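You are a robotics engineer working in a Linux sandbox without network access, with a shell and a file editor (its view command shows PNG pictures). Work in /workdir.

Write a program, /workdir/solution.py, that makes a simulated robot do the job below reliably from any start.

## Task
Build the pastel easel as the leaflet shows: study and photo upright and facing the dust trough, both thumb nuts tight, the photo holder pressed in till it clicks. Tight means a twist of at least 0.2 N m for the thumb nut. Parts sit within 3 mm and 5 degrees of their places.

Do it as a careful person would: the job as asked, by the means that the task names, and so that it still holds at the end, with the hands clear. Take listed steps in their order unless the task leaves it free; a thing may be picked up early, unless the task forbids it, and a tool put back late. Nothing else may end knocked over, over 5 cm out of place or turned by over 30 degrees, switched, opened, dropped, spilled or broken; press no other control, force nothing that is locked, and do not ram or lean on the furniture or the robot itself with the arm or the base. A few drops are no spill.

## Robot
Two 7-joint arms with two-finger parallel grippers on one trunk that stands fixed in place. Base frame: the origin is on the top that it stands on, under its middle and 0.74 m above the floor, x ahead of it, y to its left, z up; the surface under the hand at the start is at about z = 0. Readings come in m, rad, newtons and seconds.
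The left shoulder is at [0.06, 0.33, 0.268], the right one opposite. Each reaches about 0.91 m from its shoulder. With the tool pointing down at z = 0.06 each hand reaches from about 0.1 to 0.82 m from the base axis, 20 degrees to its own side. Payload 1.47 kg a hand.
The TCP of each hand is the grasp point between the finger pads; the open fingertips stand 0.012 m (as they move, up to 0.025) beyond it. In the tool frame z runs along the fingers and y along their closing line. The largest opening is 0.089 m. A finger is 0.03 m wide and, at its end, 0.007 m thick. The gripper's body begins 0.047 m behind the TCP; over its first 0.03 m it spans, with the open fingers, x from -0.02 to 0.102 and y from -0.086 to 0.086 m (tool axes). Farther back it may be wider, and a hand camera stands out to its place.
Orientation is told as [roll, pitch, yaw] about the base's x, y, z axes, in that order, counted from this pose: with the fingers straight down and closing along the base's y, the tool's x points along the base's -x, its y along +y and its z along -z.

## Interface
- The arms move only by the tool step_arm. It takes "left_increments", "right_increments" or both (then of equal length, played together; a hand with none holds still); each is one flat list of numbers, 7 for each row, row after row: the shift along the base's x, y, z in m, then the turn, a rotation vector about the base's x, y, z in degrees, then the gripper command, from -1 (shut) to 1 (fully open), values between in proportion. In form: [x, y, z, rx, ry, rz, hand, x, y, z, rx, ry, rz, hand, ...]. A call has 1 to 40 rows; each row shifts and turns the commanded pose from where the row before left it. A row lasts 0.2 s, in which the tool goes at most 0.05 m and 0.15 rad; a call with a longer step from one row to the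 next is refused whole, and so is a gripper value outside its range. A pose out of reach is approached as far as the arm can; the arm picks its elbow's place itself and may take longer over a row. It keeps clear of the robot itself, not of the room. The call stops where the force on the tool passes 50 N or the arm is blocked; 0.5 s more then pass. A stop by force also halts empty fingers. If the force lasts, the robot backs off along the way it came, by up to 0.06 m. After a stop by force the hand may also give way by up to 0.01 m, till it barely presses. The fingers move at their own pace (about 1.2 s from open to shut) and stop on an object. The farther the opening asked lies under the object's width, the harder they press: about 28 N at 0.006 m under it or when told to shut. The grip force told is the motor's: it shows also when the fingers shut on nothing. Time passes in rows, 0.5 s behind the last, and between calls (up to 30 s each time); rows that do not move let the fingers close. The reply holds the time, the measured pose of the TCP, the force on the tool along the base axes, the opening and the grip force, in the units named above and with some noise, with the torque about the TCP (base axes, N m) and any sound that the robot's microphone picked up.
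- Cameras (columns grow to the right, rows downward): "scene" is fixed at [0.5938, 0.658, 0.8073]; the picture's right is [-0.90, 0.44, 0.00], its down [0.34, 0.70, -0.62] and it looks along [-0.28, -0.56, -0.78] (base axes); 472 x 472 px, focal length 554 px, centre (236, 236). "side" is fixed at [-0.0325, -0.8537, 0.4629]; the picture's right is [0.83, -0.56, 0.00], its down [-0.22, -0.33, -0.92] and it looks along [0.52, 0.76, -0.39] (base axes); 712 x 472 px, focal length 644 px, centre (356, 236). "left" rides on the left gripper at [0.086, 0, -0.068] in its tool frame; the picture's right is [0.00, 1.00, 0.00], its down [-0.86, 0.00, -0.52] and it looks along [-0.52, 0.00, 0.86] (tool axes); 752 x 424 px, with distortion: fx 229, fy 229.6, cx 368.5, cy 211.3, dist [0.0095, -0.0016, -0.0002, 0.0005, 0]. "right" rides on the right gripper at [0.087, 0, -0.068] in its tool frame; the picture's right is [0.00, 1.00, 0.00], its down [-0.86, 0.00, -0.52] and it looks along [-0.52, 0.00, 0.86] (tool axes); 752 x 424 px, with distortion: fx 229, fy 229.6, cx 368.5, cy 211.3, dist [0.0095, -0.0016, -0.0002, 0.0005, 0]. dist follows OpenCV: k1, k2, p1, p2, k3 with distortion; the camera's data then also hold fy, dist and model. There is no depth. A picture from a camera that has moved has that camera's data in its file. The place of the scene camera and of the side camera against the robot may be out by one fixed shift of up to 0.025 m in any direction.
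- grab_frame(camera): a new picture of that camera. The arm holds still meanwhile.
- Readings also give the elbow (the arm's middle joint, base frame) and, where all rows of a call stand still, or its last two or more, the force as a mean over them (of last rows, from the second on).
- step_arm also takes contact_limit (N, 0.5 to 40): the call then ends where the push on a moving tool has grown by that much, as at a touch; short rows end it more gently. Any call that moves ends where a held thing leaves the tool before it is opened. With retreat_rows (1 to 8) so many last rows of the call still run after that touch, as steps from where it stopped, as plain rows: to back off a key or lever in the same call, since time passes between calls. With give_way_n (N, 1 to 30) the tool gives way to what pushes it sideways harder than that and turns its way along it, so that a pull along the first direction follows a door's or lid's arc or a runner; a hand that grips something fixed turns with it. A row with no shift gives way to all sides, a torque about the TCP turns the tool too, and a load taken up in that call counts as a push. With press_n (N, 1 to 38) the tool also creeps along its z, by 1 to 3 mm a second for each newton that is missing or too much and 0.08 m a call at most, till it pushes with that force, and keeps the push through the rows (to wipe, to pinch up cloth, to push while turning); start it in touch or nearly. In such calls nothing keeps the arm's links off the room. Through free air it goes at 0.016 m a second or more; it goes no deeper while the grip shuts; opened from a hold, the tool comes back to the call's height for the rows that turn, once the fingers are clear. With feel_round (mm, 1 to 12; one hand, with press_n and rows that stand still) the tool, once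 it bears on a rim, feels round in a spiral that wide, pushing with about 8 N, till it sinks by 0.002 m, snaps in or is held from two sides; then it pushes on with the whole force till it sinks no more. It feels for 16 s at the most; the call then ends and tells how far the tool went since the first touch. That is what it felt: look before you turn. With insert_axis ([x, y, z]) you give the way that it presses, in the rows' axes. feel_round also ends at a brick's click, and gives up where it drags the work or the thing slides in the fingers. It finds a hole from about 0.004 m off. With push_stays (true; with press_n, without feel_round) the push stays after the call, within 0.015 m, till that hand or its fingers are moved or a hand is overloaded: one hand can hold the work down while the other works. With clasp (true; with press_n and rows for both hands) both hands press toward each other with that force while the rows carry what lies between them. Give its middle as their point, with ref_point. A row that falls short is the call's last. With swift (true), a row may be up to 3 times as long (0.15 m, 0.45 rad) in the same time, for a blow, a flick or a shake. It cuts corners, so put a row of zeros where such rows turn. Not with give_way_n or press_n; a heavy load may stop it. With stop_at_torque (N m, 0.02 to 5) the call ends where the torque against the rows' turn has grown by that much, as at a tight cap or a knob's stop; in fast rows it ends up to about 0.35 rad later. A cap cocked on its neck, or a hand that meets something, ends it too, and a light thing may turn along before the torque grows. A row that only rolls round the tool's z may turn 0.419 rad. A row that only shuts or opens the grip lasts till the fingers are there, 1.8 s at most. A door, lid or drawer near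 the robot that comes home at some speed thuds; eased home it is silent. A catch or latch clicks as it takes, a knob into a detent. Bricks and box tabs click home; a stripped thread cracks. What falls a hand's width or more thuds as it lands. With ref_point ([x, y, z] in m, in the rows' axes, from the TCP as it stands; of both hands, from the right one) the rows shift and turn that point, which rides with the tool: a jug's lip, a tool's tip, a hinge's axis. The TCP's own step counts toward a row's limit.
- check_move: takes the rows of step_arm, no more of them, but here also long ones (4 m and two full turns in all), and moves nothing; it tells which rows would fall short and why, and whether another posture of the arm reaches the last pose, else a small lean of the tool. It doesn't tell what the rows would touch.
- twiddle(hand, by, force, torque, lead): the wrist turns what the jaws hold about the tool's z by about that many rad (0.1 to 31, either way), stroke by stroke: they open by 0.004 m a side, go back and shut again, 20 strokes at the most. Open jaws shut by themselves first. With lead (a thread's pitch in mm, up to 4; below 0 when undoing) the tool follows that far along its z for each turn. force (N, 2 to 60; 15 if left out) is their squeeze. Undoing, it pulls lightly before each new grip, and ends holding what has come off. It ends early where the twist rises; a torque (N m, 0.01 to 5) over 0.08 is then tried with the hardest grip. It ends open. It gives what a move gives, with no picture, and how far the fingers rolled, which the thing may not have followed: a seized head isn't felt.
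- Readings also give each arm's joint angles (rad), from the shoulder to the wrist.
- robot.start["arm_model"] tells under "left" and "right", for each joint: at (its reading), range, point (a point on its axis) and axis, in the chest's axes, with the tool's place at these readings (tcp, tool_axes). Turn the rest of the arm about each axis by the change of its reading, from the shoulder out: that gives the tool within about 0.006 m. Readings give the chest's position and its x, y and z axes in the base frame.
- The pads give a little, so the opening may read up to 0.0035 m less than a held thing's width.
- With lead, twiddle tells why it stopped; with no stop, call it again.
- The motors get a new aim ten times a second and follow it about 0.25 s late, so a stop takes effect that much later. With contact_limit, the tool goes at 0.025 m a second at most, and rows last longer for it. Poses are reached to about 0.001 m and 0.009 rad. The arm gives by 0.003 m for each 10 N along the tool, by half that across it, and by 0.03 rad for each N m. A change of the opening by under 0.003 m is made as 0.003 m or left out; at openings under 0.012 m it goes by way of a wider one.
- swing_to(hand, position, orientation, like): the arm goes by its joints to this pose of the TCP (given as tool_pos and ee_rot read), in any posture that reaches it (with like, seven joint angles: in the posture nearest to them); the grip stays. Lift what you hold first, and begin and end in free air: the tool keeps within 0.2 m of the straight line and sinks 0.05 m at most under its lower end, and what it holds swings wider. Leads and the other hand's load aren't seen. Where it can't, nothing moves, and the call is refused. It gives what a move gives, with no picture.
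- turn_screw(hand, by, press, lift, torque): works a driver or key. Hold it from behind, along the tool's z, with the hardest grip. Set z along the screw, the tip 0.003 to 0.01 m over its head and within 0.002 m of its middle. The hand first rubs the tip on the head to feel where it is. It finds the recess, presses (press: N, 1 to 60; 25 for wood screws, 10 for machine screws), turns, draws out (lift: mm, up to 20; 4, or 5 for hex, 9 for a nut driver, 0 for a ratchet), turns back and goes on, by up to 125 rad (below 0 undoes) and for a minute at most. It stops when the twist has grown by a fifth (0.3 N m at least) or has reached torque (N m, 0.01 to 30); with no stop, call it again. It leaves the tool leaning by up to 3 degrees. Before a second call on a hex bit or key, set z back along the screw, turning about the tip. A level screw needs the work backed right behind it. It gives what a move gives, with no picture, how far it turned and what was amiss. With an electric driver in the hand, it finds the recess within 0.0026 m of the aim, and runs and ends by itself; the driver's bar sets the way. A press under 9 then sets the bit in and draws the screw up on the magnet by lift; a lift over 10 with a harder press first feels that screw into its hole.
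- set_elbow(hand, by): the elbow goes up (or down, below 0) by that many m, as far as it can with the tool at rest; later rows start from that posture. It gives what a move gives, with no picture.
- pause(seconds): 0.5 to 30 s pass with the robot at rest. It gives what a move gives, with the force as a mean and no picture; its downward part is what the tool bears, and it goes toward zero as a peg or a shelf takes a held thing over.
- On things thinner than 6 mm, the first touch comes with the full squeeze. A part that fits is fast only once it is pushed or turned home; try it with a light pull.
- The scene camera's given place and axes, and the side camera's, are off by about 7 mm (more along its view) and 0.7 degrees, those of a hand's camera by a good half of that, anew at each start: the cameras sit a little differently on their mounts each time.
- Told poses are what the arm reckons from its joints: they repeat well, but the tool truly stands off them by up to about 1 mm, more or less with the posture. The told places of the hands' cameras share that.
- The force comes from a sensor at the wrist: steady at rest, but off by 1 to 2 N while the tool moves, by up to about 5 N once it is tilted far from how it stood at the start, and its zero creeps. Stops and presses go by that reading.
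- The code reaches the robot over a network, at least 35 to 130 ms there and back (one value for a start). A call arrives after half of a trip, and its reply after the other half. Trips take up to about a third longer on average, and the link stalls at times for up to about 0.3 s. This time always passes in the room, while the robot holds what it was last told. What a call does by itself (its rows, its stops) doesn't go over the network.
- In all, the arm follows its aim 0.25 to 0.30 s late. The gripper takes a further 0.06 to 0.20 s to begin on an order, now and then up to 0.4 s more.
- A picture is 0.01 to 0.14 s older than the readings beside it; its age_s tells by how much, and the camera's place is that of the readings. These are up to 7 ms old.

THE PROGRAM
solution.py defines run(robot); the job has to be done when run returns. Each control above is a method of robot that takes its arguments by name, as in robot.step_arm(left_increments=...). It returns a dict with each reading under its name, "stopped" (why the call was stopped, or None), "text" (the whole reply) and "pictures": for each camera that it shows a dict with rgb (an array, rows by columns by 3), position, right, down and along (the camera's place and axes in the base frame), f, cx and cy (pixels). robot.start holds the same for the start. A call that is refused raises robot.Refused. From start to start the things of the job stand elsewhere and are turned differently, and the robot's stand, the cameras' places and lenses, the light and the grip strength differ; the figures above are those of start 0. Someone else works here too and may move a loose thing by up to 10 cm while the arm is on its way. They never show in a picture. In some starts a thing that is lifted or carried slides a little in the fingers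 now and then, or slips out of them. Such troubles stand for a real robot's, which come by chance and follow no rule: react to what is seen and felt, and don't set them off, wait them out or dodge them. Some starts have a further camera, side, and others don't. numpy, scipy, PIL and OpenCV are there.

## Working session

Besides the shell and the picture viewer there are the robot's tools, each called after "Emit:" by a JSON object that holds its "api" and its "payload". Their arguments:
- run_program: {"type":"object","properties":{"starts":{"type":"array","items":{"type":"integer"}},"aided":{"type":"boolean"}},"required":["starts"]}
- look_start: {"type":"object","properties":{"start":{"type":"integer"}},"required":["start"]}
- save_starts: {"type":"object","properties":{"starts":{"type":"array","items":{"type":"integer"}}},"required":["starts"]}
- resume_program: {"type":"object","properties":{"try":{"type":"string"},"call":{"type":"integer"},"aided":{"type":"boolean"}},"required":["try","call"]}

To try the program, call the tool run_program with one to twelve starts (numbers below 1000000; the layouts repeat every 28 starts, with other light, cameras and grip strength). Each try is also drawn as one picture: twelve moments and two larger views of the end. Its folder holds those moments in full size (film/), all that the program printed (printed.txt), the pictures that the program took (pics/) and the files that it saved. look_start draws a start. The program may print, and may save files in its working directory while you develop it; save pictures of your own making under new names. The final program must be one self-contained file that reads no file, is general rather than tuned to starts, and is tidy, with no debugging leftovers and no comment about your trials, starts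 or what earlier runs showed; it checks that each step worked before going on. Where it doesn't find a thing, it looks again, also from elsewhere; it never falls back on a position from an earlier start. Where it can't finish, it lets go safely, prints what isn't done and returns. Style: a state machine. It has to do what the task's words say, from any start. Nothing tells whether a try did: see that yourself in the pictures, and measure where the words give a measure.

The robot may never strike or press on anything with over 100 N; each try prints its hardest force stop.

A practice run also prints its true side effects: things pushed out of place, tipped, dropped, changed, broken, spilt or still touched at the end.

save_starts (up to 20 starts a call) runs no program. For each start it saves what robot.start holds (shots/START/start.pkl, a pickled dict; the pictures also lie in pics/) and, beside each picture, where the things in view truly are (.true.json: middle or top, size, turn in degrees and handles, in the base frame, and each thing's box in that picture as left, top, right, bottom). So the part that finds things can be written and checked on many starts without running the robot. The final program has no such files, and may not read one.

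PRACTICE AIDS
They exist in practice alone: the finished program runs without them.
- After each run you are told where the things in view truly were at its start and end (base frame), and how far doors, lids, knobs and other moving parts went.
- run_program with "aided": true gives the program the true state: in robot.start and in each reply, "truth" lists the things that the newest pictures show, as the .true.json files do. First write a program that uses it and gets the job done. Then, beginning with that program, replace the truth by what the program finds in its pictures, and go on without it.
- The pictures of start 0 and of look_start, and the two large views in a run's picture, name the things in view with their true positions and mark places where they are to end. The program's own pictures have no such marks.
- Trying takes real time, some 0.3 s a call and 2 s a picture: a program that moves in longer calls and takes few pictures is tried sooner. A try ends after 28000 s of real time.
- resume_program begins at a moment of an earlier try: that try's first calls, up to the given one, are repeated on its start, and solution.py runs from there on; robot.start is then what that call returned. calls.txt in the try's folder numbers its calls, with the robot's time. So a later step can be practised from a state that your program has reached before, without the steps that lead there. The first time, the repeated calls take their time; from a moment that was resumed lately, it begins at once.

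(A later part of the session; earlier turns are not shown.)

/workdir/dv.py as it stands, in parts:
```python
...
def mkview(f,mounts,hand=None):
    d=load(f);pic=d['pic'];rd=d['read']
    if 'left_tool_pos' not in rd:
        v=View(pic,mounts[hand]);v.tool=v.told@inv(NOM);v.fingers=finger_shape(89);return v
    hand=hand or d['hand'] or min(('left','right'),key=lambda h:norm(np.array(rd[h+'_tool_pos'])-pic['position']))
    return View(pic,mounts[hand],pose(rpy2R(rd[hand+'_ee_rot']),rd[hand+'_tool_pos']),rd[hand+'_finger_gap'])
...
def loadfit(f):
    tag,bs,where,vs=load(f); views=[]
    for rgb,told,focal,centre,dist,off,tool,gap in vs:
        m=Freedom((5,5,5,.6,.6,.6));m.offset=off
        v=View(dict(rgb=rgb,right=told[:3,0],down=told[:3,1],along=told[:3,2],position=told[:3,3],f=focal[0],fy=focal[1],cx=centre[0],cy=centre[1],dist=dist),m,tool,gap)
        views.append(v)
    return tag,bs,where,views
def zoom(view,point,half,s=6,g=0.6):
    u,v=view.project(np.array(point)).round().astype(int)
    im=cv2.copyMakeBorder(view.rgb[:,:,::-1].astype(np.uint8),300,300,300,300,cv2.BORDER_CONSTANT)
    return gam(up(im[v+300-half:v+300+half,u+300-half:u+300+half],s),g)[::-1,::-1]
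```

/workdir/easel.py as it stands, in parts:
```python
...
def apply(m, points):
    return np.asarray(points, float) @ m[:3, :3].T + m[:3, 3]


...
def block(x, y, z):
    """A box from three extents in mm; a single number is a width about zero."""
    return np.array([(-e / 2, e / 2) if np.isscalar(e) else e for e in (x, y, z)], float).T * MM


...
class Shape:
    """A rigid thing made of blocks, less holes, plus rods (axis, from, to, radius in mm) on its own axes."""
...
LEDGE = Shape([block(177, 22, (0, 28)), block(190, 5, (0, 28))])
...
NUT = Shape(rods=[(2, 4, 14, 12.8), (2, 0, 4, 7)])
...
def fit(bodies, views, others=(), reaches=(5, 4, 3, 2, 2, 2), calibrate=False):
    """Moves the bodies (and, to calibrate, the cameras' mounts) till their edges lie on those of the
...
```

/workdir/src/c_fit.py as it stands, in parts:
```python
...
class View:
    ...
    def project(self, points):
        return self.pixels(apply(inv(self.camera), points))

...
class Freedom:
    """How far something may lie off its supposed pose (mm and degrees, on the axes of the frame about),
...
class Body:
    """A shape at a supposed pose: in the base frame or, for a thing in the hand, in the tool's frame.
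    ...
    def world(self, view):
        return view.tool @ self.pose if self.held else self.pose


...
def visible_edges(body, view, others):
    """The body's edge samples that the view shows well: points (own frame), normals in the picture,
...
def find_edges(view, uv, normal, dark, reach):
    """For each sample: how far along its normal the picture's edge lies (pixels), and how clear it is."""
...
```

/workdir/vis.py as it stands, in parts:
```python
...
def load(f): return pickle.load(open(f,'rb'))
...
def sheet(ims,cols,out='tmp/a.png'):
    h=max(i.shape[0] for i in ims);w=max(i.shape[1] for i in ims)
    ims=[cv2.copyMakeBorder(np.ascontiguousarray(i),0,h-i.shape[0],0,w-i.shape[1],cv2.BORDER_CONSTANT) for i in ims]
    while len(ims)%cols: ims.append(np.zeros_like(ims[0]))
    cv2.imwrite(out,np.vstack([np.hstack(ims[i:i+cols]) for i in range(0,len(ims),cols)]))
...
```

View /workdir/tmp/a.png

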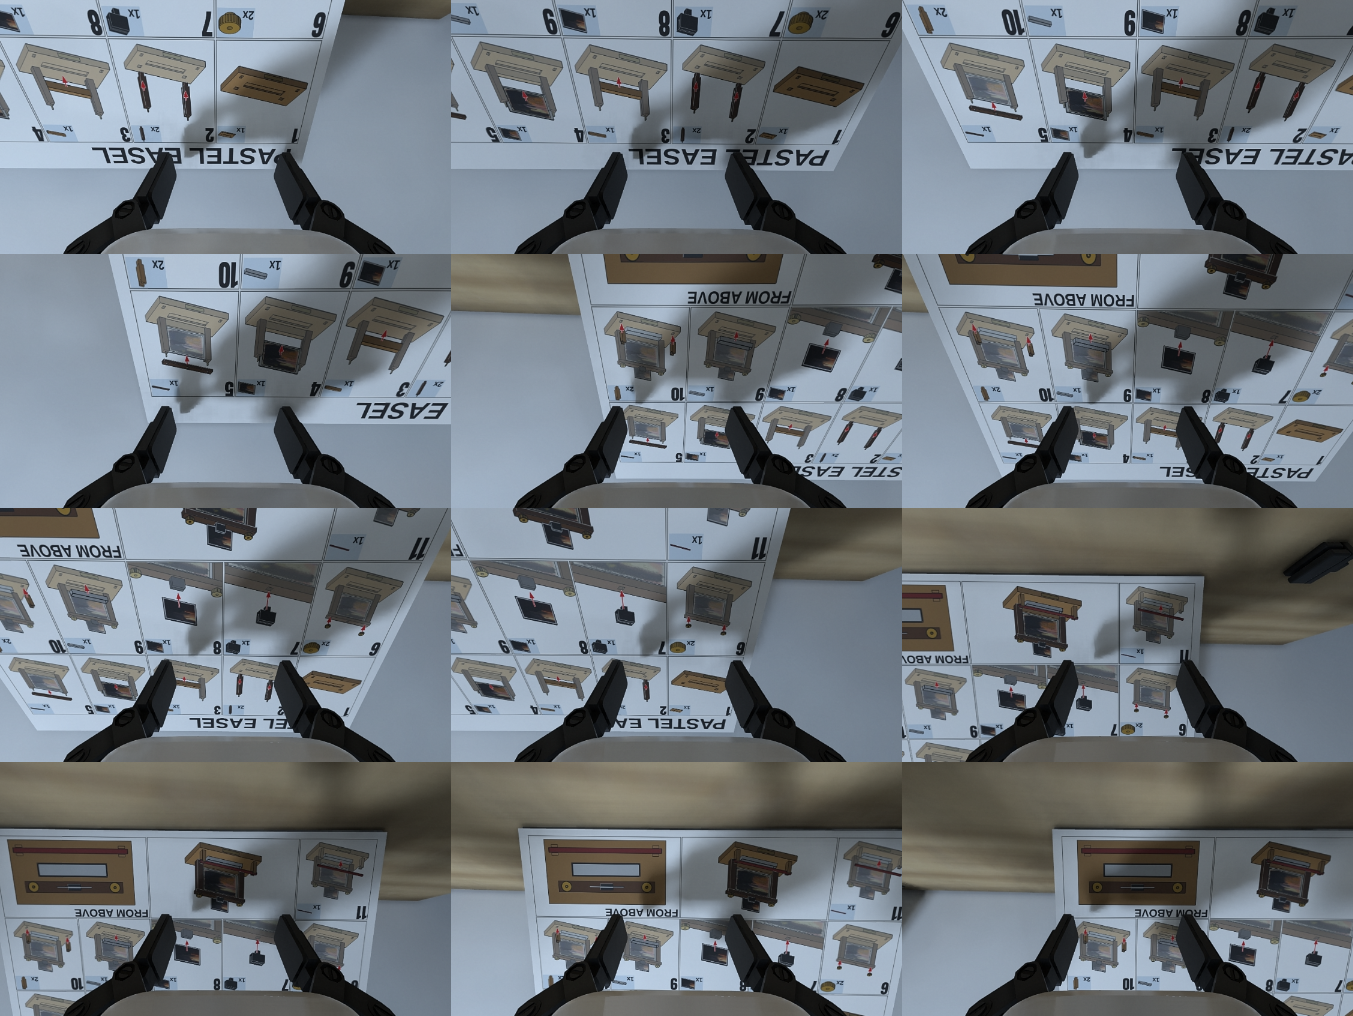

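```bash
cd /workdir && cat solution.py; ls runs/013_start11; cat runs/013_start11/log.txt runs/013_start11/printed.txt | head -120
```

```text
import sys,traceback
sys.path.insert(0,'/workdir')
from dev import *
def run(robot):
    job=DevJob(robot); rig=job.rig; arm=rig.left
    job.park(rig.right)
    job.travel(arm,hand_pose((0.3,0.05,0.25),100*DEG))
    T0=arm.pose
    def rel(): 
        r=inv(T0)@arm.pose; return np.r_[r[:3,3]/MM,rotvec(r)/DEG].round(2)
    def inc(d,n=1,still=0):
        v=T0[:3,:3]@np.array(d)*MM/n
        arm.play([[*map(float,v),0,0,0,1]]*n+[[0]*6+[1]]*still)
    def wait(k):
        for i in range(k): rig.call('pause',seconds=0.5); job.note('      wait',rel())
    wait(2)
    c=np.zeros(3)
    for d,n in [((0,0,-14),3),((0,0,12),12),((3,0,0),1),((-3,0,0),1),((0,3,0),1),((0,-3,0),1)]:
        inc(d,n); c+=d; job.note('cmd',c,rel()); wait(3)
    for ax in range(3):
        for sg in (1,-1):
            for k in range(9):
                d=np.eye(3)[ax]*0.25*sg; inc(d,1,2); c+=d; job.note('cmd',c,rel())
    rng=np.random.default_rng(0)
    for k in range(25):
        d=rng.integers(-3,4,3)-np.round(c*0.5); inc(d,1,3); c+=d; job.note('cmd',c,rel(),(rel()[:3]-c).round(2))
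calls.txt
film
film.png
log.txt
pics
printed.txt
solution.py
[12]       wait [-0.   0.  -0.1  0.   0.   0. ]
[13]       wait [-0.   0.  -0.1  0.   0.   0. ]
[14] cmd [  0.   0. -14.] [  0.15  -0.67 -14.4    0.     0.     0.  ]
[15]       wait [  0.25  -0.66 -14.2    0.     0.     0.  ]
[16]       wait [  0.25  -0.66 -14.3    0.     0.     0.  ]
[17]       wait [  0.25  -0.66 -14.3    0.     0.     0.  ]
[20] cmd [ 0.  0. -2.] [-0.29 -0.15 -2.3   0.    0.    0.  ]
[21]       wait [-0.18 -0.23 -2.5   0.    0.    0.  ]
[22]       wait [-0.17 -0.23 -2.4   0.    0.    0.  ]
[24]       wait [-0.17 -0.23 -2.4   0.    0.    0.  ]
[24] cmd [ 3.  0. -2.] [ 2.92 -0.51 -2.41  0.    0.    0.06]
[26]       wait [ 2.74 -0.64 -2.41 -0.    0.   -0.06]
[27]       wait [ 2.74 -0.64 -2.41 -0.    0.   -0.06]
[28]       wait [ 2.74 -0.64 -2.41 -0.    0.   -0.06]
[28] cmd [ 0.  0. -2.] [-0.65 -0.42 -2.7  -0.    0.   -0.06]
[30]       wait [-0.47 -0.28 -2.5  -0.    0.   -0.06]
[31]       wait [-0.47 -0.28 -2.6  -0.    0.   -0.06]
[32]       wait [-0.47 -0.28 -2.5  -0.    0.   -0.06]
[33] cmd [ 0.  3. -2.] [ 0.41  2.81 -2.3   0.    0.    0.06]
[34]       wait [ 0.35  2.6  -2.2  -0.    0.   -0.06]
[35]       wait [ 0.25  2.58 -2.2  -0.    0.   -0.06]
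[36]       wait [ 0.25  2.58 -2.2  -0.    0.   -0.06]
[37] cmd [ 0.  0. -2.] [-0.22 -0.54 -2.2  -0.    0.   -0.06]
[38]       wait [-0.16 -0.33 -2.3  -0.    0.   -0.06]
[39]       wait [-0.16 -0.33 -2.3  -0.    0.   -0.06]
[40]       wait [-0.06 -0.31 -2.3  -0.    0.   -0.06]
[41] cmd [ 0.25  0.   -2.  ] [-0.16 -0.33 -2.3  -0.    0.   -0.06]
[42] cmd [ 0.5  0.  -2. ] [-0.16 -0.33 -2.3  -0.    0.   -0.06]
[44] cmd [ 0.75  0.   -2.  ] [ 1.19 -0.5  -2.21 -0.    0.   -0.06]
[45] cmd [ 1.  0. -2.] [ 1.19 -0.5  -2.21 -0.    0.   -0.06]
[46] cmd [ 1.25  0.   -2.  ] [ 1.19 -0.5  -2.21 -0.    0.   -0.06]
[48] cmd [ 1.5  0.  -2. ] [ 1.19 -0.5  -2.21 -0.    0.   -0.06]
[49] cmd [ 1.75  0.   -2.  ] [ 1.19 -0.5  -2.21 -0.    0.   -0.06]
[50] cmd [ 2.  0. -2.] [ 1.19 -0.5  -2.21 -0.    0.   -0.06]
[51] cmd [ 2.25  0.   -2.  ] [ 2.09  0.16 -2.21 -0.    0.   -0.06]
[52] cmd [ 2.  0. -2.] [ 1.99  0.15 -2.21 -0.    0.   -0.06]
[54] cmd [ 1.75  0.   -2.  ] [ 1.04 -0.22 -2.01 -0.    0.   -0.06]
[55] cmd [ 1.5  0.  -2. ] [ 1.04 -0.22 -2.01 -0.    0.   -0.06]
[56] cmd [ 1.25  0.   -2.  ] [ 1.04 -0.22 -2.01 -0.    0.   -0.06]
[57] cmd [ 1.  0. -2.] [ 1.04 -0.22 -2.01 -0.    0.   -0.06]
[59] cmd [ 0.75  0.   -2.  ] [ 1.04 -0.22 -2.01 -0.    0.   -0.06]
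[60] cmd [ 0.5  0.  -2. ] [ 1.04 -0.22 -2.01 -0.    0.   -0.06]
[61] cmd [ 0.25  0.   -2.  ] [-0.47 -0.28 -2.   -0.    0.   -0.06]
[62] cmd [ 0.  0. -2.] [-0.37 -0.27 -2.   -0.    0.   -0.06]
[64] cmd [ 0.    0.25 -2.  ] [-0.37 -0.27 -2.   -0.    0.   -0.06]
[65] cmd [ 0.   0.5 -2. ] [-0.37 -0.27 -2.   -0.    0.   -0.06]
[66] cmd [ 0.    0.75 -2.  ] [-0.37 -0.27 -2.   -0.    0.   -0.06]
[67] cmd [ 0.  1. -2.] [-0.37 -0.27 -2.   -0.    0.   -0.06]
[68] cmd [ 0.    1.25 -2.  ] [-0.13  1.3  -2.1  -0.    0.   -0.06]
[70] cmd [ 0.   1.5 -2. ] [-0.12  1.2  -2.   -0.    0.   -0.06]
[71] cmd [ 0.    1.75 -2.  ] [-0.12  1.2  -2.1  -0.    0.   -0.06]
[72] cmd [ 0.  2. -2.] [-0.12  1.2  -2.   -0.    0.   -0.06]
[74] cmd [ 0.    2.25 -2.  ] [-0.12  1.2  -2.   -0.    0.   -0.06]
[75] cmd [ 0.  2. -2.] [-0.12  1.2  -2.   -0.    0.   -0.06]
[76] cmd [ 0.    1.75 -2.  ] [-0.13  1.3  -2.1  -0.    0.   -0.06]
[77] cmd [ 0.   1.5 -2. ] [-0.12  1.2  -2.1  -0.    0.   -0.06]
[78] cmd [ 0.    1.25 -2.  ] [-0.12  1.2  -2.1  -0.    0.   -0.06]
[80] cmd [ 0.  1. -2.] [-0.12  1.2  -2.   -0.    0.   -0.06]
[81] cmd [ 0.    0.75 -2.  ] [-0.39 -0.17 -2.3  -0.    0.   -0.06]
[82] cmd [ 0.   0.5 -2. ] [-0.49 -0.18 -2.3  -0.    0.   -0.06]
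[84] cmd [ 0.    0.25 -2.  ] [-0.49 -0.18 -2.3  -0.    0.   -0.06]
[85] cmd [ 0.  0. -2.] [-0.49 -0.18 -2.3  -0.    0.   -0.06]
[86] cmd [ 0.    0.   -1.75] [-0.49 -0.18 -2.3  -0.    0.   -0.06]
[87] cmd [ 0.   0.  -1.5] [-0.49 -0.18 -2.3  -0.    0.   -0.06]
[88] cmd [ 0.    0.   -1.25] [-0.49 -0.18 -2.3  -0.    0.   -0.06]
[90] cmd [ 0.  0. -1.] [-0.49 -0.18 -2.3  -0.    0.   -0.06]
[91] cmd [ 0.    0.   -0.75] [-0.48 -0.18 -0.9  -0.    0.   -0.06]
[92] cmd [ 0.   0.  -0.5] [-0.48 -0.18 -1.   -0.    0.   -0.06]
[93] cmd [ 0.    0.   -0.25] [-0.48 -0.18 -1.   -0.    0.   -0.06]
[95] cmd [0. 0. 0.] [-0.48 -0.18 -1.   -0.    0.   -0.06]
[96] cmd [0.   0.   0.25] [-0.48 -0.18 -1.   -0.    0.   -0.06]
[97] cmd [0. 0. 0.] [-0.48 -0.18 -1.   -0.    0.   -0.06]
[98] cmd [ 0.    0.   -0.25] [-0.48 -0.18 -1.   -0.    0.   -0.06]
[100] cmd [ 0.   0.  -0.5] [-0.48 -0.18 -1.   -0.    0.   -0.06]
[101] cmd [ 0.    0.   -0.75] [-0.48 -0.18 -1.   -0.    0.   -0.06]
[102] cmd [ 0.  0. -1.] [-0.48 -0.18 -1.   -0.    0.   -0.06]
[103] cmd [ 0.    0.   -1.25] [-0.48 -0.18 -1.   -0.    0.   -0.06]
[104] cmd [ 0.   0.  -1.5] [-0.37 -0.27 -1.9  -0.    0.   -0.06]
[106] cmd [ 0.    0.   -1.75] [-0.37 -0.27 -1.8  -0.    0.   -0.06]
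[107] cmd [ 0.  0. -2.] [-0.37 -0.27 -1.8  -0.    0.   -0.06]
[108] cmd [ 2.  1. -1.] [ 1.79  0.21 -0.71 -0.    0.   -0.06] [-0.21 -0.79  0.29]
[110] cmd [-1.  0. -4.] [-1.25  0.09 -3.99 -0.    0.   -0.06] [-0.25  0.09  0.01]
[111] cmd [-4. -3. -4.] [-3.73 -3.18 -3.78 -0.    0.   -0.06] [ 0.27 -0.18  0.22]
[113] cmd [0. 0. 1.] [-0.01 -0.51  1.1  -0.    0.   -0.06] [-0.01 -0.51  0.1 ]
[114] cmd [0. 1. 4.] [ 0.14  1.04  4.1  -0.    0.   -0.06] [0.14 0.04 0.1 ]
[116] cmd [2. 2. 2.] [ 2.22  1.3   1.99 -0.    0.   -0.06] [ 0.22 -0.7  -0.01]
[117] cmd [ 1.  4. -1.] [ 0.76  3.18 -1.3  -0.    0.   -0.06] [-0.24 -0.82 -0.3 ]
[118] cmd [ 3.  3. -4.] [ 2.76  2.11 -4.21 -0.    0.   -0.06] [-0.24 -0.89 -0.21]
[120] cmd [ 0.  4. -2.] [ 0.64  3.26 -1.9  -0.    0.   -0.06] [ 0.64 -0.74  0.1 ]
[121] cmd [-3.  4.  1.] [-2.67  3.7   1.11 -0.    0.   -0.06] [ 0.33 -0.3   0.11]
[123] cmd [ 1.  0. -2.] [ 0.22 -0.16 -1.9  -0.    0.   -0.06] [-0.78 -0.16  0.1 ]
[124] cmd [ 4. -3. -1.] [ 3.74 -3.41 -0.92 -0.    0.   -0.06] [-0.26 -0.41  0.08]
[126] cmd [-1. -2. -1.] [-1.06 -2.11 -1.09 -0.    0.   -0.06] [-0.06 -0.11 -0.09]
[127] cmd [-2. -2. -4.] [-1.74 -2.94 -3.69 -0.    0.   -0.06] [ 0.26 -0.94  0.31]
[129] cmd [-4. -4. -5.] [-3.96 -4.24 -4.98 -0.    0.   -0.06] [ 0.04 -0.24  0.02]
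[130] cmd [-1. -2. -2.] [-1.16 -2.13 -1.59 -0.    0.   -0.06] [-0.16 -0.13  0.41]
[132] cmd [-3.  0.  1.] [-3.17  0.16  0.72 -0.    0.   -0.06] [-0.17  0.16 -0.28]
[133] cmd [-2.  0.  4.] [-1.87 -0.23  3.51 -0.    0.   -0.06] [ 0.13 -0.23 -0.49]
[134] cmd [1. 3. 1.] [ 1.42  2.38  0.49 -0.    0.   -0.06] [ 0.42 -0.62 -0.51]
[136] cmd [2. 4. 2.] [ 1.61  3.63  1.49 -0.    0.   -0.06] [-0.39 -0.37 -0.51]
[137] cmd [3. 3. 2.] [ 2.85  2.32  1.69 -0.    0.   -0.06] [-0.15 -0.68 -0.31]
[139] cmd [ 0.  4. -2.] [ 0.7   3.47 -2.3  -0.    0.   -0.06] [ 0.7  -0.53 -0.3 ]
[140] cmd [1. 4. 1.] [ 0.62  3.46  0.7  -0.    0.   -0.06] [-0.38 -0.54 -0.3 ]
[142] cmd [1. 1. 0.] [ 1.48  0.26 -0.31 -0.    0.   -0.06] [ 0.48 -0.74 -0.31]
[143] cmd [0. 1. 2.] [ 0.19  0.74  2.   -0.    0.   -0.06] [ 0.19 -0.26  0.  ]
```

```bash
cd /workdir && python3 - <<'E'
import json,glob,collections,pickle
names=collections.defaultdict(list)
for n in range(28):
    seen={}
    for f in glob.glob(f'shots/{n}/pics/*.true.json'):
        for t in json.load(open(f))['things']: seen[(t['name'],tuple(t['centre']))]=t
    for t in seen.values(): names[t['name']].append((n,t))
for k,v in names.items(): print(k,len(v),v[0][1]['size'],v[0][1]['centre'],[x for x in v[0][1] if x not in('name','centre','size','yaw','tilt','foot_top_z','box')])
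s=pickle.load(open('shots/0/start.pkl','rb'));print(s.keys())
E
cat runs/012_start10/printed.txt | head; tail -3 runs/012_start10/calls.txt; tail -3 runs/012_start11/calls.txt
```

```text
easel base 28 [0.3, 0.16, 0.03] [0.267, -0.001, 0.015] []
grooved post 56 [0.026, 0.028, 0.196] [0.385, 0.362, 0.104] []
hand rest fork 56 [0.016, 0.026, 0.072] [0.32, 0.362, 0.046] []
mounted sunset study 28 [0.19, 0.005, 0.12] [0.456, 0.287, 0.066] []
ledge rail 28 [0.19, 0.022, 0.028] [0.308, -0.234, 0.026] []
top rail 28 [0.244, 0.028, 0.014] [0.329, -0.287, 0.019] []
small photo card 28 [0.087, 0.002, 0.06] [0.406, 0.229, 0.044] []
dust trough 28 [0.17, 0.032, 0.022] [0.351, -0.343, 0.023] []
red hand rest stick 28 [0.28, 0.012, 0.012] [0.372, -0.396, 0.018] []
thumb nut 56 [0.027, 0.027, 0.014] [0.315, 0.257, 0.033] []
photo holder 28 [0.032, 0.016, 0.033] [0.354, 0.438, 0.008] []
grey batten rest 17 [0.21, 0.128, 0.018] [0.339, -0.313, 0.009] []
grey parts stand 18 [0.214, 0.18, 0.034] [0.38, 0.287, 0.017] []
easel leaflet 19 [0.42, 0.193, 0.265] [0.649, -0.106, 0.133] []
small red bottle 2 [0.04, 0.04, 0.112] [0.46, -0.47, 0.056] []
dict_keys(['stopped', 'text', 'time_s', 'left_tool_pos', 'left_ee_rot', 'left_ft_force', 'left_ft_torque', 'left_finger_gap', 'left_grip_force', 'left_joint angles', 'left_elbow', 'right_tool_pos', 'right_ee_rot', 'right_ft_force', 'right_ft_torque', 'right_finger_gap', 'right_grip_force', 'right_joint angles', 'right_elbow', 'chest position', 'chest axes', 'pictures', 'arm_model'])
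268 436.8 s check_move
269 441.5 s step_arm
270 441.6 s grab_frame
263 408.4 s check_move
264 413.0 s step_arm
265 413.1 s grab_frame
```

```bash
cd /workdir && for r in 006 007 008; do ls runs/${r}_start11 | tr '\n' ' '; echo; done; cat runs/008_start11/solution.py; cat runs/007_start11/solution.py; cat devlib.py; ls runs/011_start11/fits | tail -3; grep -n "fit\|===" runs/011_start11/log.txt | tail -22
```

```text
base10.pkl base10.png base8.pkl base8.png base9.pkl base9.png bat0.pkl bat0.png bat1.pkl bat1.png bat2.pkl bat2.png bat3.pkl bat3.png bat4.pkl bat4.png bat5.pkl bat5.png bat6.pkl bat6.png bat7.pkl bat7.png calls.txt film film.png ho17.pkl ho17.png ho18.pkl ho18.png ho19.pkl ho19.png pics printed.txt solution.py st11.pkl st11.png st12.pkl st12.png st13.pkl st13.png st14.pkl st14.png st15.pkl st15.png st16.pkl st16.png 
calls.txt film film.png pics printed.txt solution.py 
cal0.pkl cal0.png cal1.pkl cal1.png cal2.pkl cal2.png cal3.pkl cal3.png calls.txt film film.png g0.pkl g0.png g1.pkl g1.png g2.pkl g2.png g3.pkl g3.png g4.pkl g4.png g5.pkl g5.png pics printed.txt solution.py 
import sys,os,time
sys.path.insert(0,'/workdir')
from devlib import *
def run(robot):
    d=Dev(robot); t0=time.time()
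    def still():
        d.last=robot.pause(seconds=0.5)
    def sh(h,T,dist,yaw,pitch,name):
        p,R=view(T,dist,yaw,pitch)
        d.move(h,p,R); still(); d.snap(h,name)
    b=np.array([0.232,-0.045,0.03])
    d.move('right',[0.35,-0.45,0.3])
    for i,y in enumerate((0,90,180,270)):
        sh('left',b+[0.02,0,0],0.2,y,10,f'cal{i}')
    d.move('left',[0.3,0.1,0.3],down(135))
    d.move('left',[0.3,0.1,0.3],down(0))
    d.move('left',[0.33,0.06,0.33],down(0,-55))
    k=0
    for y,g in ((0,1),(-90,1),(-180,1),(-180,-0.3),(-180,-1),(-270,-1)):
        d.move('right',[0.50,0.04,0.2],down(y),g=g);still();still()
        d.snap('left',f'g{k}');k+=1
    print(time.time()-t0)
import sys,os
sys.path.insert(0,'/workdir')
from devlib import *
def run(robot):
    d=Dev(robot)
    h='right'
    p,R=d.pose(h)
    st={'p':p,'R':R}
    def rep(tag,r):
        d.last=r
        q,Rq=d.pose(h)
        print(f"{tag:10s} t={r['time_s']:.2f}",np.round((q-st['p'])*1000,1),np.round(np.degrees(Rot.from_matrix(Rq@st['R'].T).as_rotvec()),2),r[h+'_ft_force'])
    def cam():
        pic=robot.grab_frame(camera=h)['pictures'][h]
        C=np.array([pic['right'],pic['down'],pic['along']]).T
        Rt=C@(Ry(-31.13)@Rz(90)).T
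        print('   cam',np.round((pic['position']-Rt@[0.0867,0,-0.068]-st['p'])*1000,2),np.round(np.degrees(Rot.from_matrix(Rt@st['R'].T).as_rotvec()),2),pic['age_s'])
    def go(dp,rv,n,tag,**kw):
        st['p']=st['p']+np.array(dp)*n; st['R']=Rot.from_rotvec(np.radians(rv)*n).as_matrix()@st['R']
        rep(tag,robot.step_arm(right_increments=(list(dp)+list(rv)+[1])*n,**kw))
    go([0,0,0],[0,0,0],1,'zero')
    cam()
    go([-0.03,0,-0.02],[0,0,-8],4,'big'); cam()
    for i in range(2): rep('pause',robot.pause(seconds=0.5))
    cam()
    for i in range(2): go([0,0,0],[0,0,0],1,'zero')
    for i in range(5): go([0.0002,0,0],[0,0,0],1,'x+.2')
    for i in range(5): go([0,0.0002,0],[0,0,0],1,'y+.2')
    for i in range(5): go([0,0,0],[0,0,0.08],1,'rz+.08')
    for i in range(3): go([0,0,0],[0,0,-0.08],1,'rz-.08')
    cam()
    go([0.02,0.04,0.0],[0,0,-8],4,'big'); cam()
    for i in range(2): go([0,0,0],[0,0,0],1,'zero')
    go([-0.02,-0.04,0.0],[0,0,8],4,'big'); cam()
    for i in range(2): go([0,0,0],[0,0,0],1,'zero')
    go([0,0,-0.005],[0,0,0],4,'down',contact_limit=5)
    go([0,0,-0.005],[0,0,0],4,'down')
    go([0,0,0.005],[0,0,0],4,'up')
    for g in (0.5,0,-0.5,-0.8,-0.9,-1,1):
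        r=robot.step_arm(right_increments=[0]*6+[g]); print(g,r['time_s'],r['right_finger_gap'],r['right_grip_force'])
    print(robot.check_move(right_increments=[0,0,0,0,0,120,1]))
    print(robot.check_move(right_increments=[-0.25,0,-0.1,0,0,-120,1]))
import numpy as np, cv2, pickle, os, math
from scipy.spatial.transform import Rotation as Rot
R0=np.diag([-1.,1.,-1.])
def rpy2R(r): return Rot.from_euler('xyz',r).as_matrix()@R0
def R2rpy(R): return Rot.from_matrix(R@R0.T).as_euler('xyz')
def Rz(a): return Rot.from_euler('z',a,degrees=True).as_matrix()
def Ry(a): return Rot.from_euler('y',a,degrees=True).as_matrix()
def Rx(a): return Rot.from_euler('x',a,degrees=True).as_matrix()
def down(yaw,pitch=0,roll=0): return Rz(yaw)@Ry(pitch)@Rx(roll)@R0
class Dev:
    def __init__(s,robot):
        s.r=robot; s.last=robot.start; s.g={'left':1,'right':1}; s.n=0
    def pose(s,h): return np.array(s.last[h+'_tool_pos']),rpy2R(s.last[h+'_ee_rot'])
    def move(s,h,p=None,R=None,g=None,step=0.04,rstep=0.13,**kw):
        p0,Ra=s.pose(h)
        p=p0 if p is None else np.array(p,float); R=Ra if R is None else R
        if g is not None: s.g[h]=g
        rv=Rot.from_matrix(R@Ra.T).as_rotvec()
        n=max(1,int(math.ceil(max(np.linalg.norm(p-p0)/step,np.linalg.norm(rv)/rstep))))
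        row=list((p-p0)/n)+list(np.degrees(rv)/n)+[s.g[h]]
        while n>0:
            k=min(n,40); n-=k
            s.last=s.r.step_arm(**{h+'_increments':[float(x) for x in row*k]},**kw)
            if s.last['stopped']: print('STOP',s.last['stopped']); break
        q,Rq=s.pose(h)
        print(h,'at',q,'err',np.round((q-p)*1000,1),np.round(np.degrees(Rot.from_matrix(Rq@R.T).as_rotvec()),2),'F',s.last[h+'_ft_force'],'gap',s.last[h+'_finger_gap'],'t',s.last['time_s'])
        return s.last
    def snap(s,cam,name):
        r=s.r.grab_frame(camera=cam)
        pic=r['pictures'][cam]
        cv2.imwrite(f'{name}.png',pic['rgb'][:,:,::-1])
        pickle.dump({'pic':pic,'truth':r.get('truth'),'hand':cam,'read':{k:v for k,v in s.last.items() if k not in('pictures','truth')}},open(f'{name}.pkl','wb'))
        return r
CAM=np.array([0.086,0,-0.068]); ALONG=np.array([-0.5166,0,0.8562])
def view(T,dist,yaw,pitch=0):
    R=down(yaw,pitch)
    C=np.array(T)-dist*(R@ALONG)
    return C-R@CAM,R
029.pkl
030.jpg
030.pkl
57:[142]   fit 13 base post 1 post 2 ledge 
66:[157]   fit 14 ledge 
68:[157] === step 3 study
70:[172]   fit 15 study 
75:[186]   fit 16 base post 1 post 2 study 
80:[188]   fit 17 base post 1 post 2 study 
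90:[204]   fit 18 study 
92:[204] === step 4 rail
94:[219]   fit 19 rail 
99:[233]   fit 20 base post 1 post 2 rail 
104:[235]   fit 21 base post 1 post 2 rail 
113:[243]   fit 22 rail 
115:[243] === step 5 nut 1
117:[258]   fit 23 nut 1 
122:[271]   fit 24 base post 1 post 2 nut 1 
127:[273]   fit 25 base post 1 post 2 nut 1 
161:[304]   fit 26 nut 1 
163:[304] === step 6 nut 2
165:[310]   fit 27 nut 2 
170:[323]   fit 28 base post 1 post 2 nut 2 
175:[325]   fit 29 base post 1 post 2 nut 2 
257:[490]   fit 30 nut 2 
```

```bash
cd /workdir && python3 - <<'E'
from dv import *
ims=[]
for k in (23,25,27,29):
    tag,bs,where,views=loadfit(f'runs/011_start11/fits/{k:03d}.pkl')
    v=views[-1];p=bs[-1][1]
    if bs[-1][2]: p=v.tool@p
    ims.append(zoom(v,apply(p,[0,0,0.007]),50,4))
for f in ('bat0','bat1','bat2','bat3','bat4','bat5','bat6','bat7'):
    m={'left':Freedom((5,5,5,.6,.6,.6)),'right':Freedom((5,5,5,.6,.6,.6))}
    v=mkview(f'runs/006_start11/{f}.pkl',m)
    t=[t for t in load(f'runs/006_start11/{f}.pkl')['truth'] or [] if t['name']=='dust trough']
    if t: ims.append(zoom(v,t[0]['centre'],133,1.5))
sheet(ims,4)
E
```

```text
Traceback (most recent call last):
  File "<stdin>", line 10, in <module>
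  File "/workdir/dv.py", line 8, in mkview
    v=View(pic,mounts[hand]);v.tool=v.told@inv(NOM);v.fingers=finger_shape(89);return v
               ~~~~~~^^^^^^
KeyError: None
```

View /workdir/tmp/a.png

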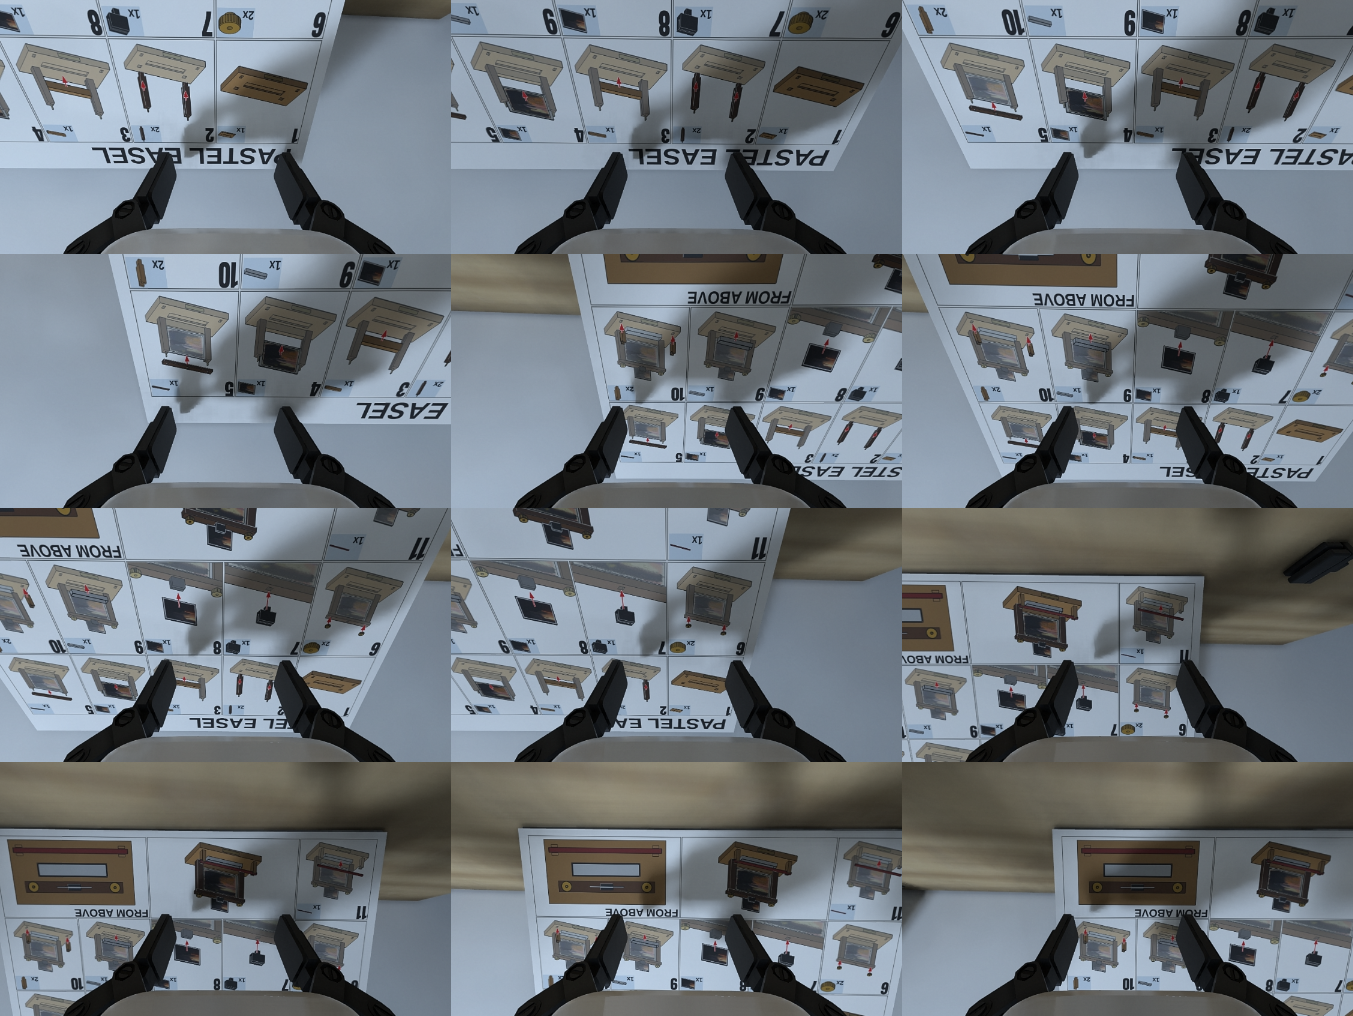

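```bash
cd /workdir && python3 - <<'E'
from dv import *
ims=[]
for k in (23,25,27,29):
    tag,bs,where,views=loadfit(f'runs/011_start11/fits/{k:03d}.pkl')
    v=views[-1];p=bs[-1][1]
    if bs[-1][2]: p=v.tool@p
    ims.append(zoom(v,apply(p,[0,0,0.007]),50,3.4))
for f in ('bat0','bat1','bat2','bat3','bat4','bat5','bat6','bat7'):
    m={'left':Freedom((5,5,5,.6,.6,.6)),'right':Freedom((5,5,5,.6,.6,.6))}
    v=mkview(f'runs/006_start11/{f}.pkl',m,'right')
    t=[t for t in load(f'runs/006_start11/{f}.pkl')['truth'] or [] if t['name']=='dust trough']
    if t: ims.append(zoom(v,t[0]['centre'],170,1))
sheet(ims,4)
E
```

```text
(no output)
```

View /workdir/tmp/a.png

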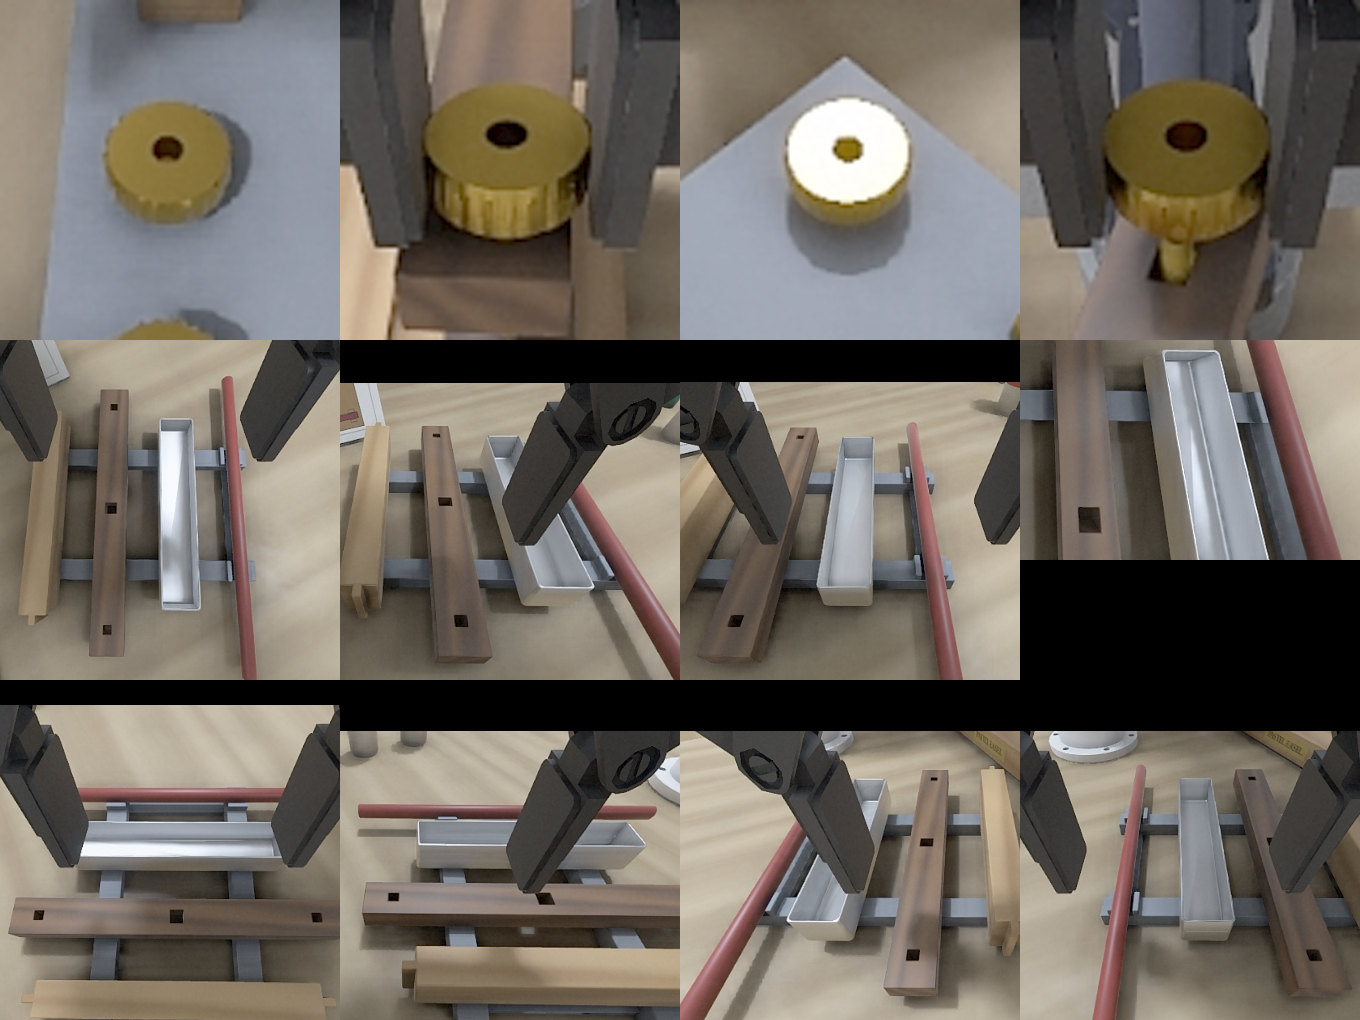

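```bash
cd /workdir && python3 - <<'E'
from dv import *
import dv
def tune(make,params,items,rounds=4):
    """items: list of (body,views,others); joint poses refit each round; numeric descent on residual cost"""
    def cost(p):
        sh=make(**p);tot=0
        for b,views,others in items:
            b.shape=sh
            for f in b.freedoms: f.offset=np.zeros(6)
            fit([b],views,others,(4,3,2,2,2,2))
            s=0;n=0
            for v in views:
                pts,nn,dk=visible_edges(b,v,others)
                if len(pts)<3: continue
                m,c=find_edges(v,v.project(apply(b.world(v),pts)),nn,dk,2)
                s+=(c*np.exp(-.5*(m/0.6)**2)).sum();n+=len(pts)
            tot+=s/max(n,1)
        return tot/len(items)
    for k in params:
        print(k,[(round(params[k]+d,2),round(cost({**params,k:params[k]+d}),3)) for d in np.array([-2,-1,0,1,2,3])*rounds[k]])
items=[]
for run in ('011_start11','011_start10','011_start18'):
  for k in (23,25,27,29):
    try: tag,bs,where,views=loadfit(f'runs/{run}/fits/{k:03d}.pkl')
    except Exception as e: continue
    if 'nut' not in tag: continue
    pr,p,held=bs[-1]
    b=Body(NUT,p,Freedom((2,1,1,.3,.3,.1) if held else (2,2,.5,.2,.2,.1),np.eye(4) if held else p),held=held)
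    items.append((b,views,()))
print(len(items))
tune(lambda r,z:Shape(rods=[(2,z,14,r)]),dict(r=13,z=5),items,dict(r=.2,z=.6))
items=[]
for run in ('011_start11','011_start10','011_start18','012_start10','012_start11'):
  for k in range(10,18):
    tag,bs,where,views=loadfit(f'runs/{run}/fits/{k:03d}.pkl')
    if not tag.endswith('ledge') or (tag=='ledge' and len(views)==1): continue
    pr,p,held=bs[-1]
    if tag!='ledge' and not held: continue
    b=Body(LEDGE,p,Freedom((2,.3,1,.3,.5,.3) if held else (2,2,.5,.3,.3,1),np.eye(4) if held else p),held=held)
    items.append((b,views,()))
print(len(items))
tune(lambda l,t,w:Shape([block(l,22,(0,28)),block(t,w,(0,28))]),dict(l=176,t=190,w=5),items,dict(l=1,t=1,w=.3))
E
```

```text
12
r [(np.float64(12.6), np.float64(0.702)), (np.float64(12.8), np.float64(0.725)), (np.float64(13.0), np.float64(0.715)), (np.float64(13.2), np.float64(0.67)), (np.float64(13.4), np.float64(0.596)), (np.float64(13.6), np.float64(0.507))]
z [(np.float64(3.8), np.float64(0.692)), (np.float64(4.4), np.float64(0.719)), (np.float64(5.0), np.float64(0.715)), (np.float64(5.6), np.float64(0.687)), (np.float64(6.2), np.float64(0.652)), (np.float64(6.8), np.float64(0.653))]
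19
l [(np.int64(174), np.float64(0.68)), (np.int64(175), np.float64(0.696)), (np.int64(176), np.float64(0.708)), (np.int64(177), np.float64(0.707)), (np.int64(178), np.float64(0.706)), (np.int64(179), np.float64(0.692))]
t [(np.int64(188), np.float64(0.697)), (np.int64(189), np.float64(0.703)), (np.int64(190), np.float64(0.708)), (np.int64(191), np.float64(0.705)), (np.int64(192), np.float64(0.697)), (np.int64(193), np.float64(0.686))]
w [(np.float64(4.4), np.float64(0.701)), (np.float64(4.7), np.float64(0.707)), (np.float64(5.0), np.float64(0.708)), (np.float64(5.3), np.float64(0.705)), (np.float64(5.6), np.float64(0.707)), (np.float64(5.9), np.float64(0.703))]
```

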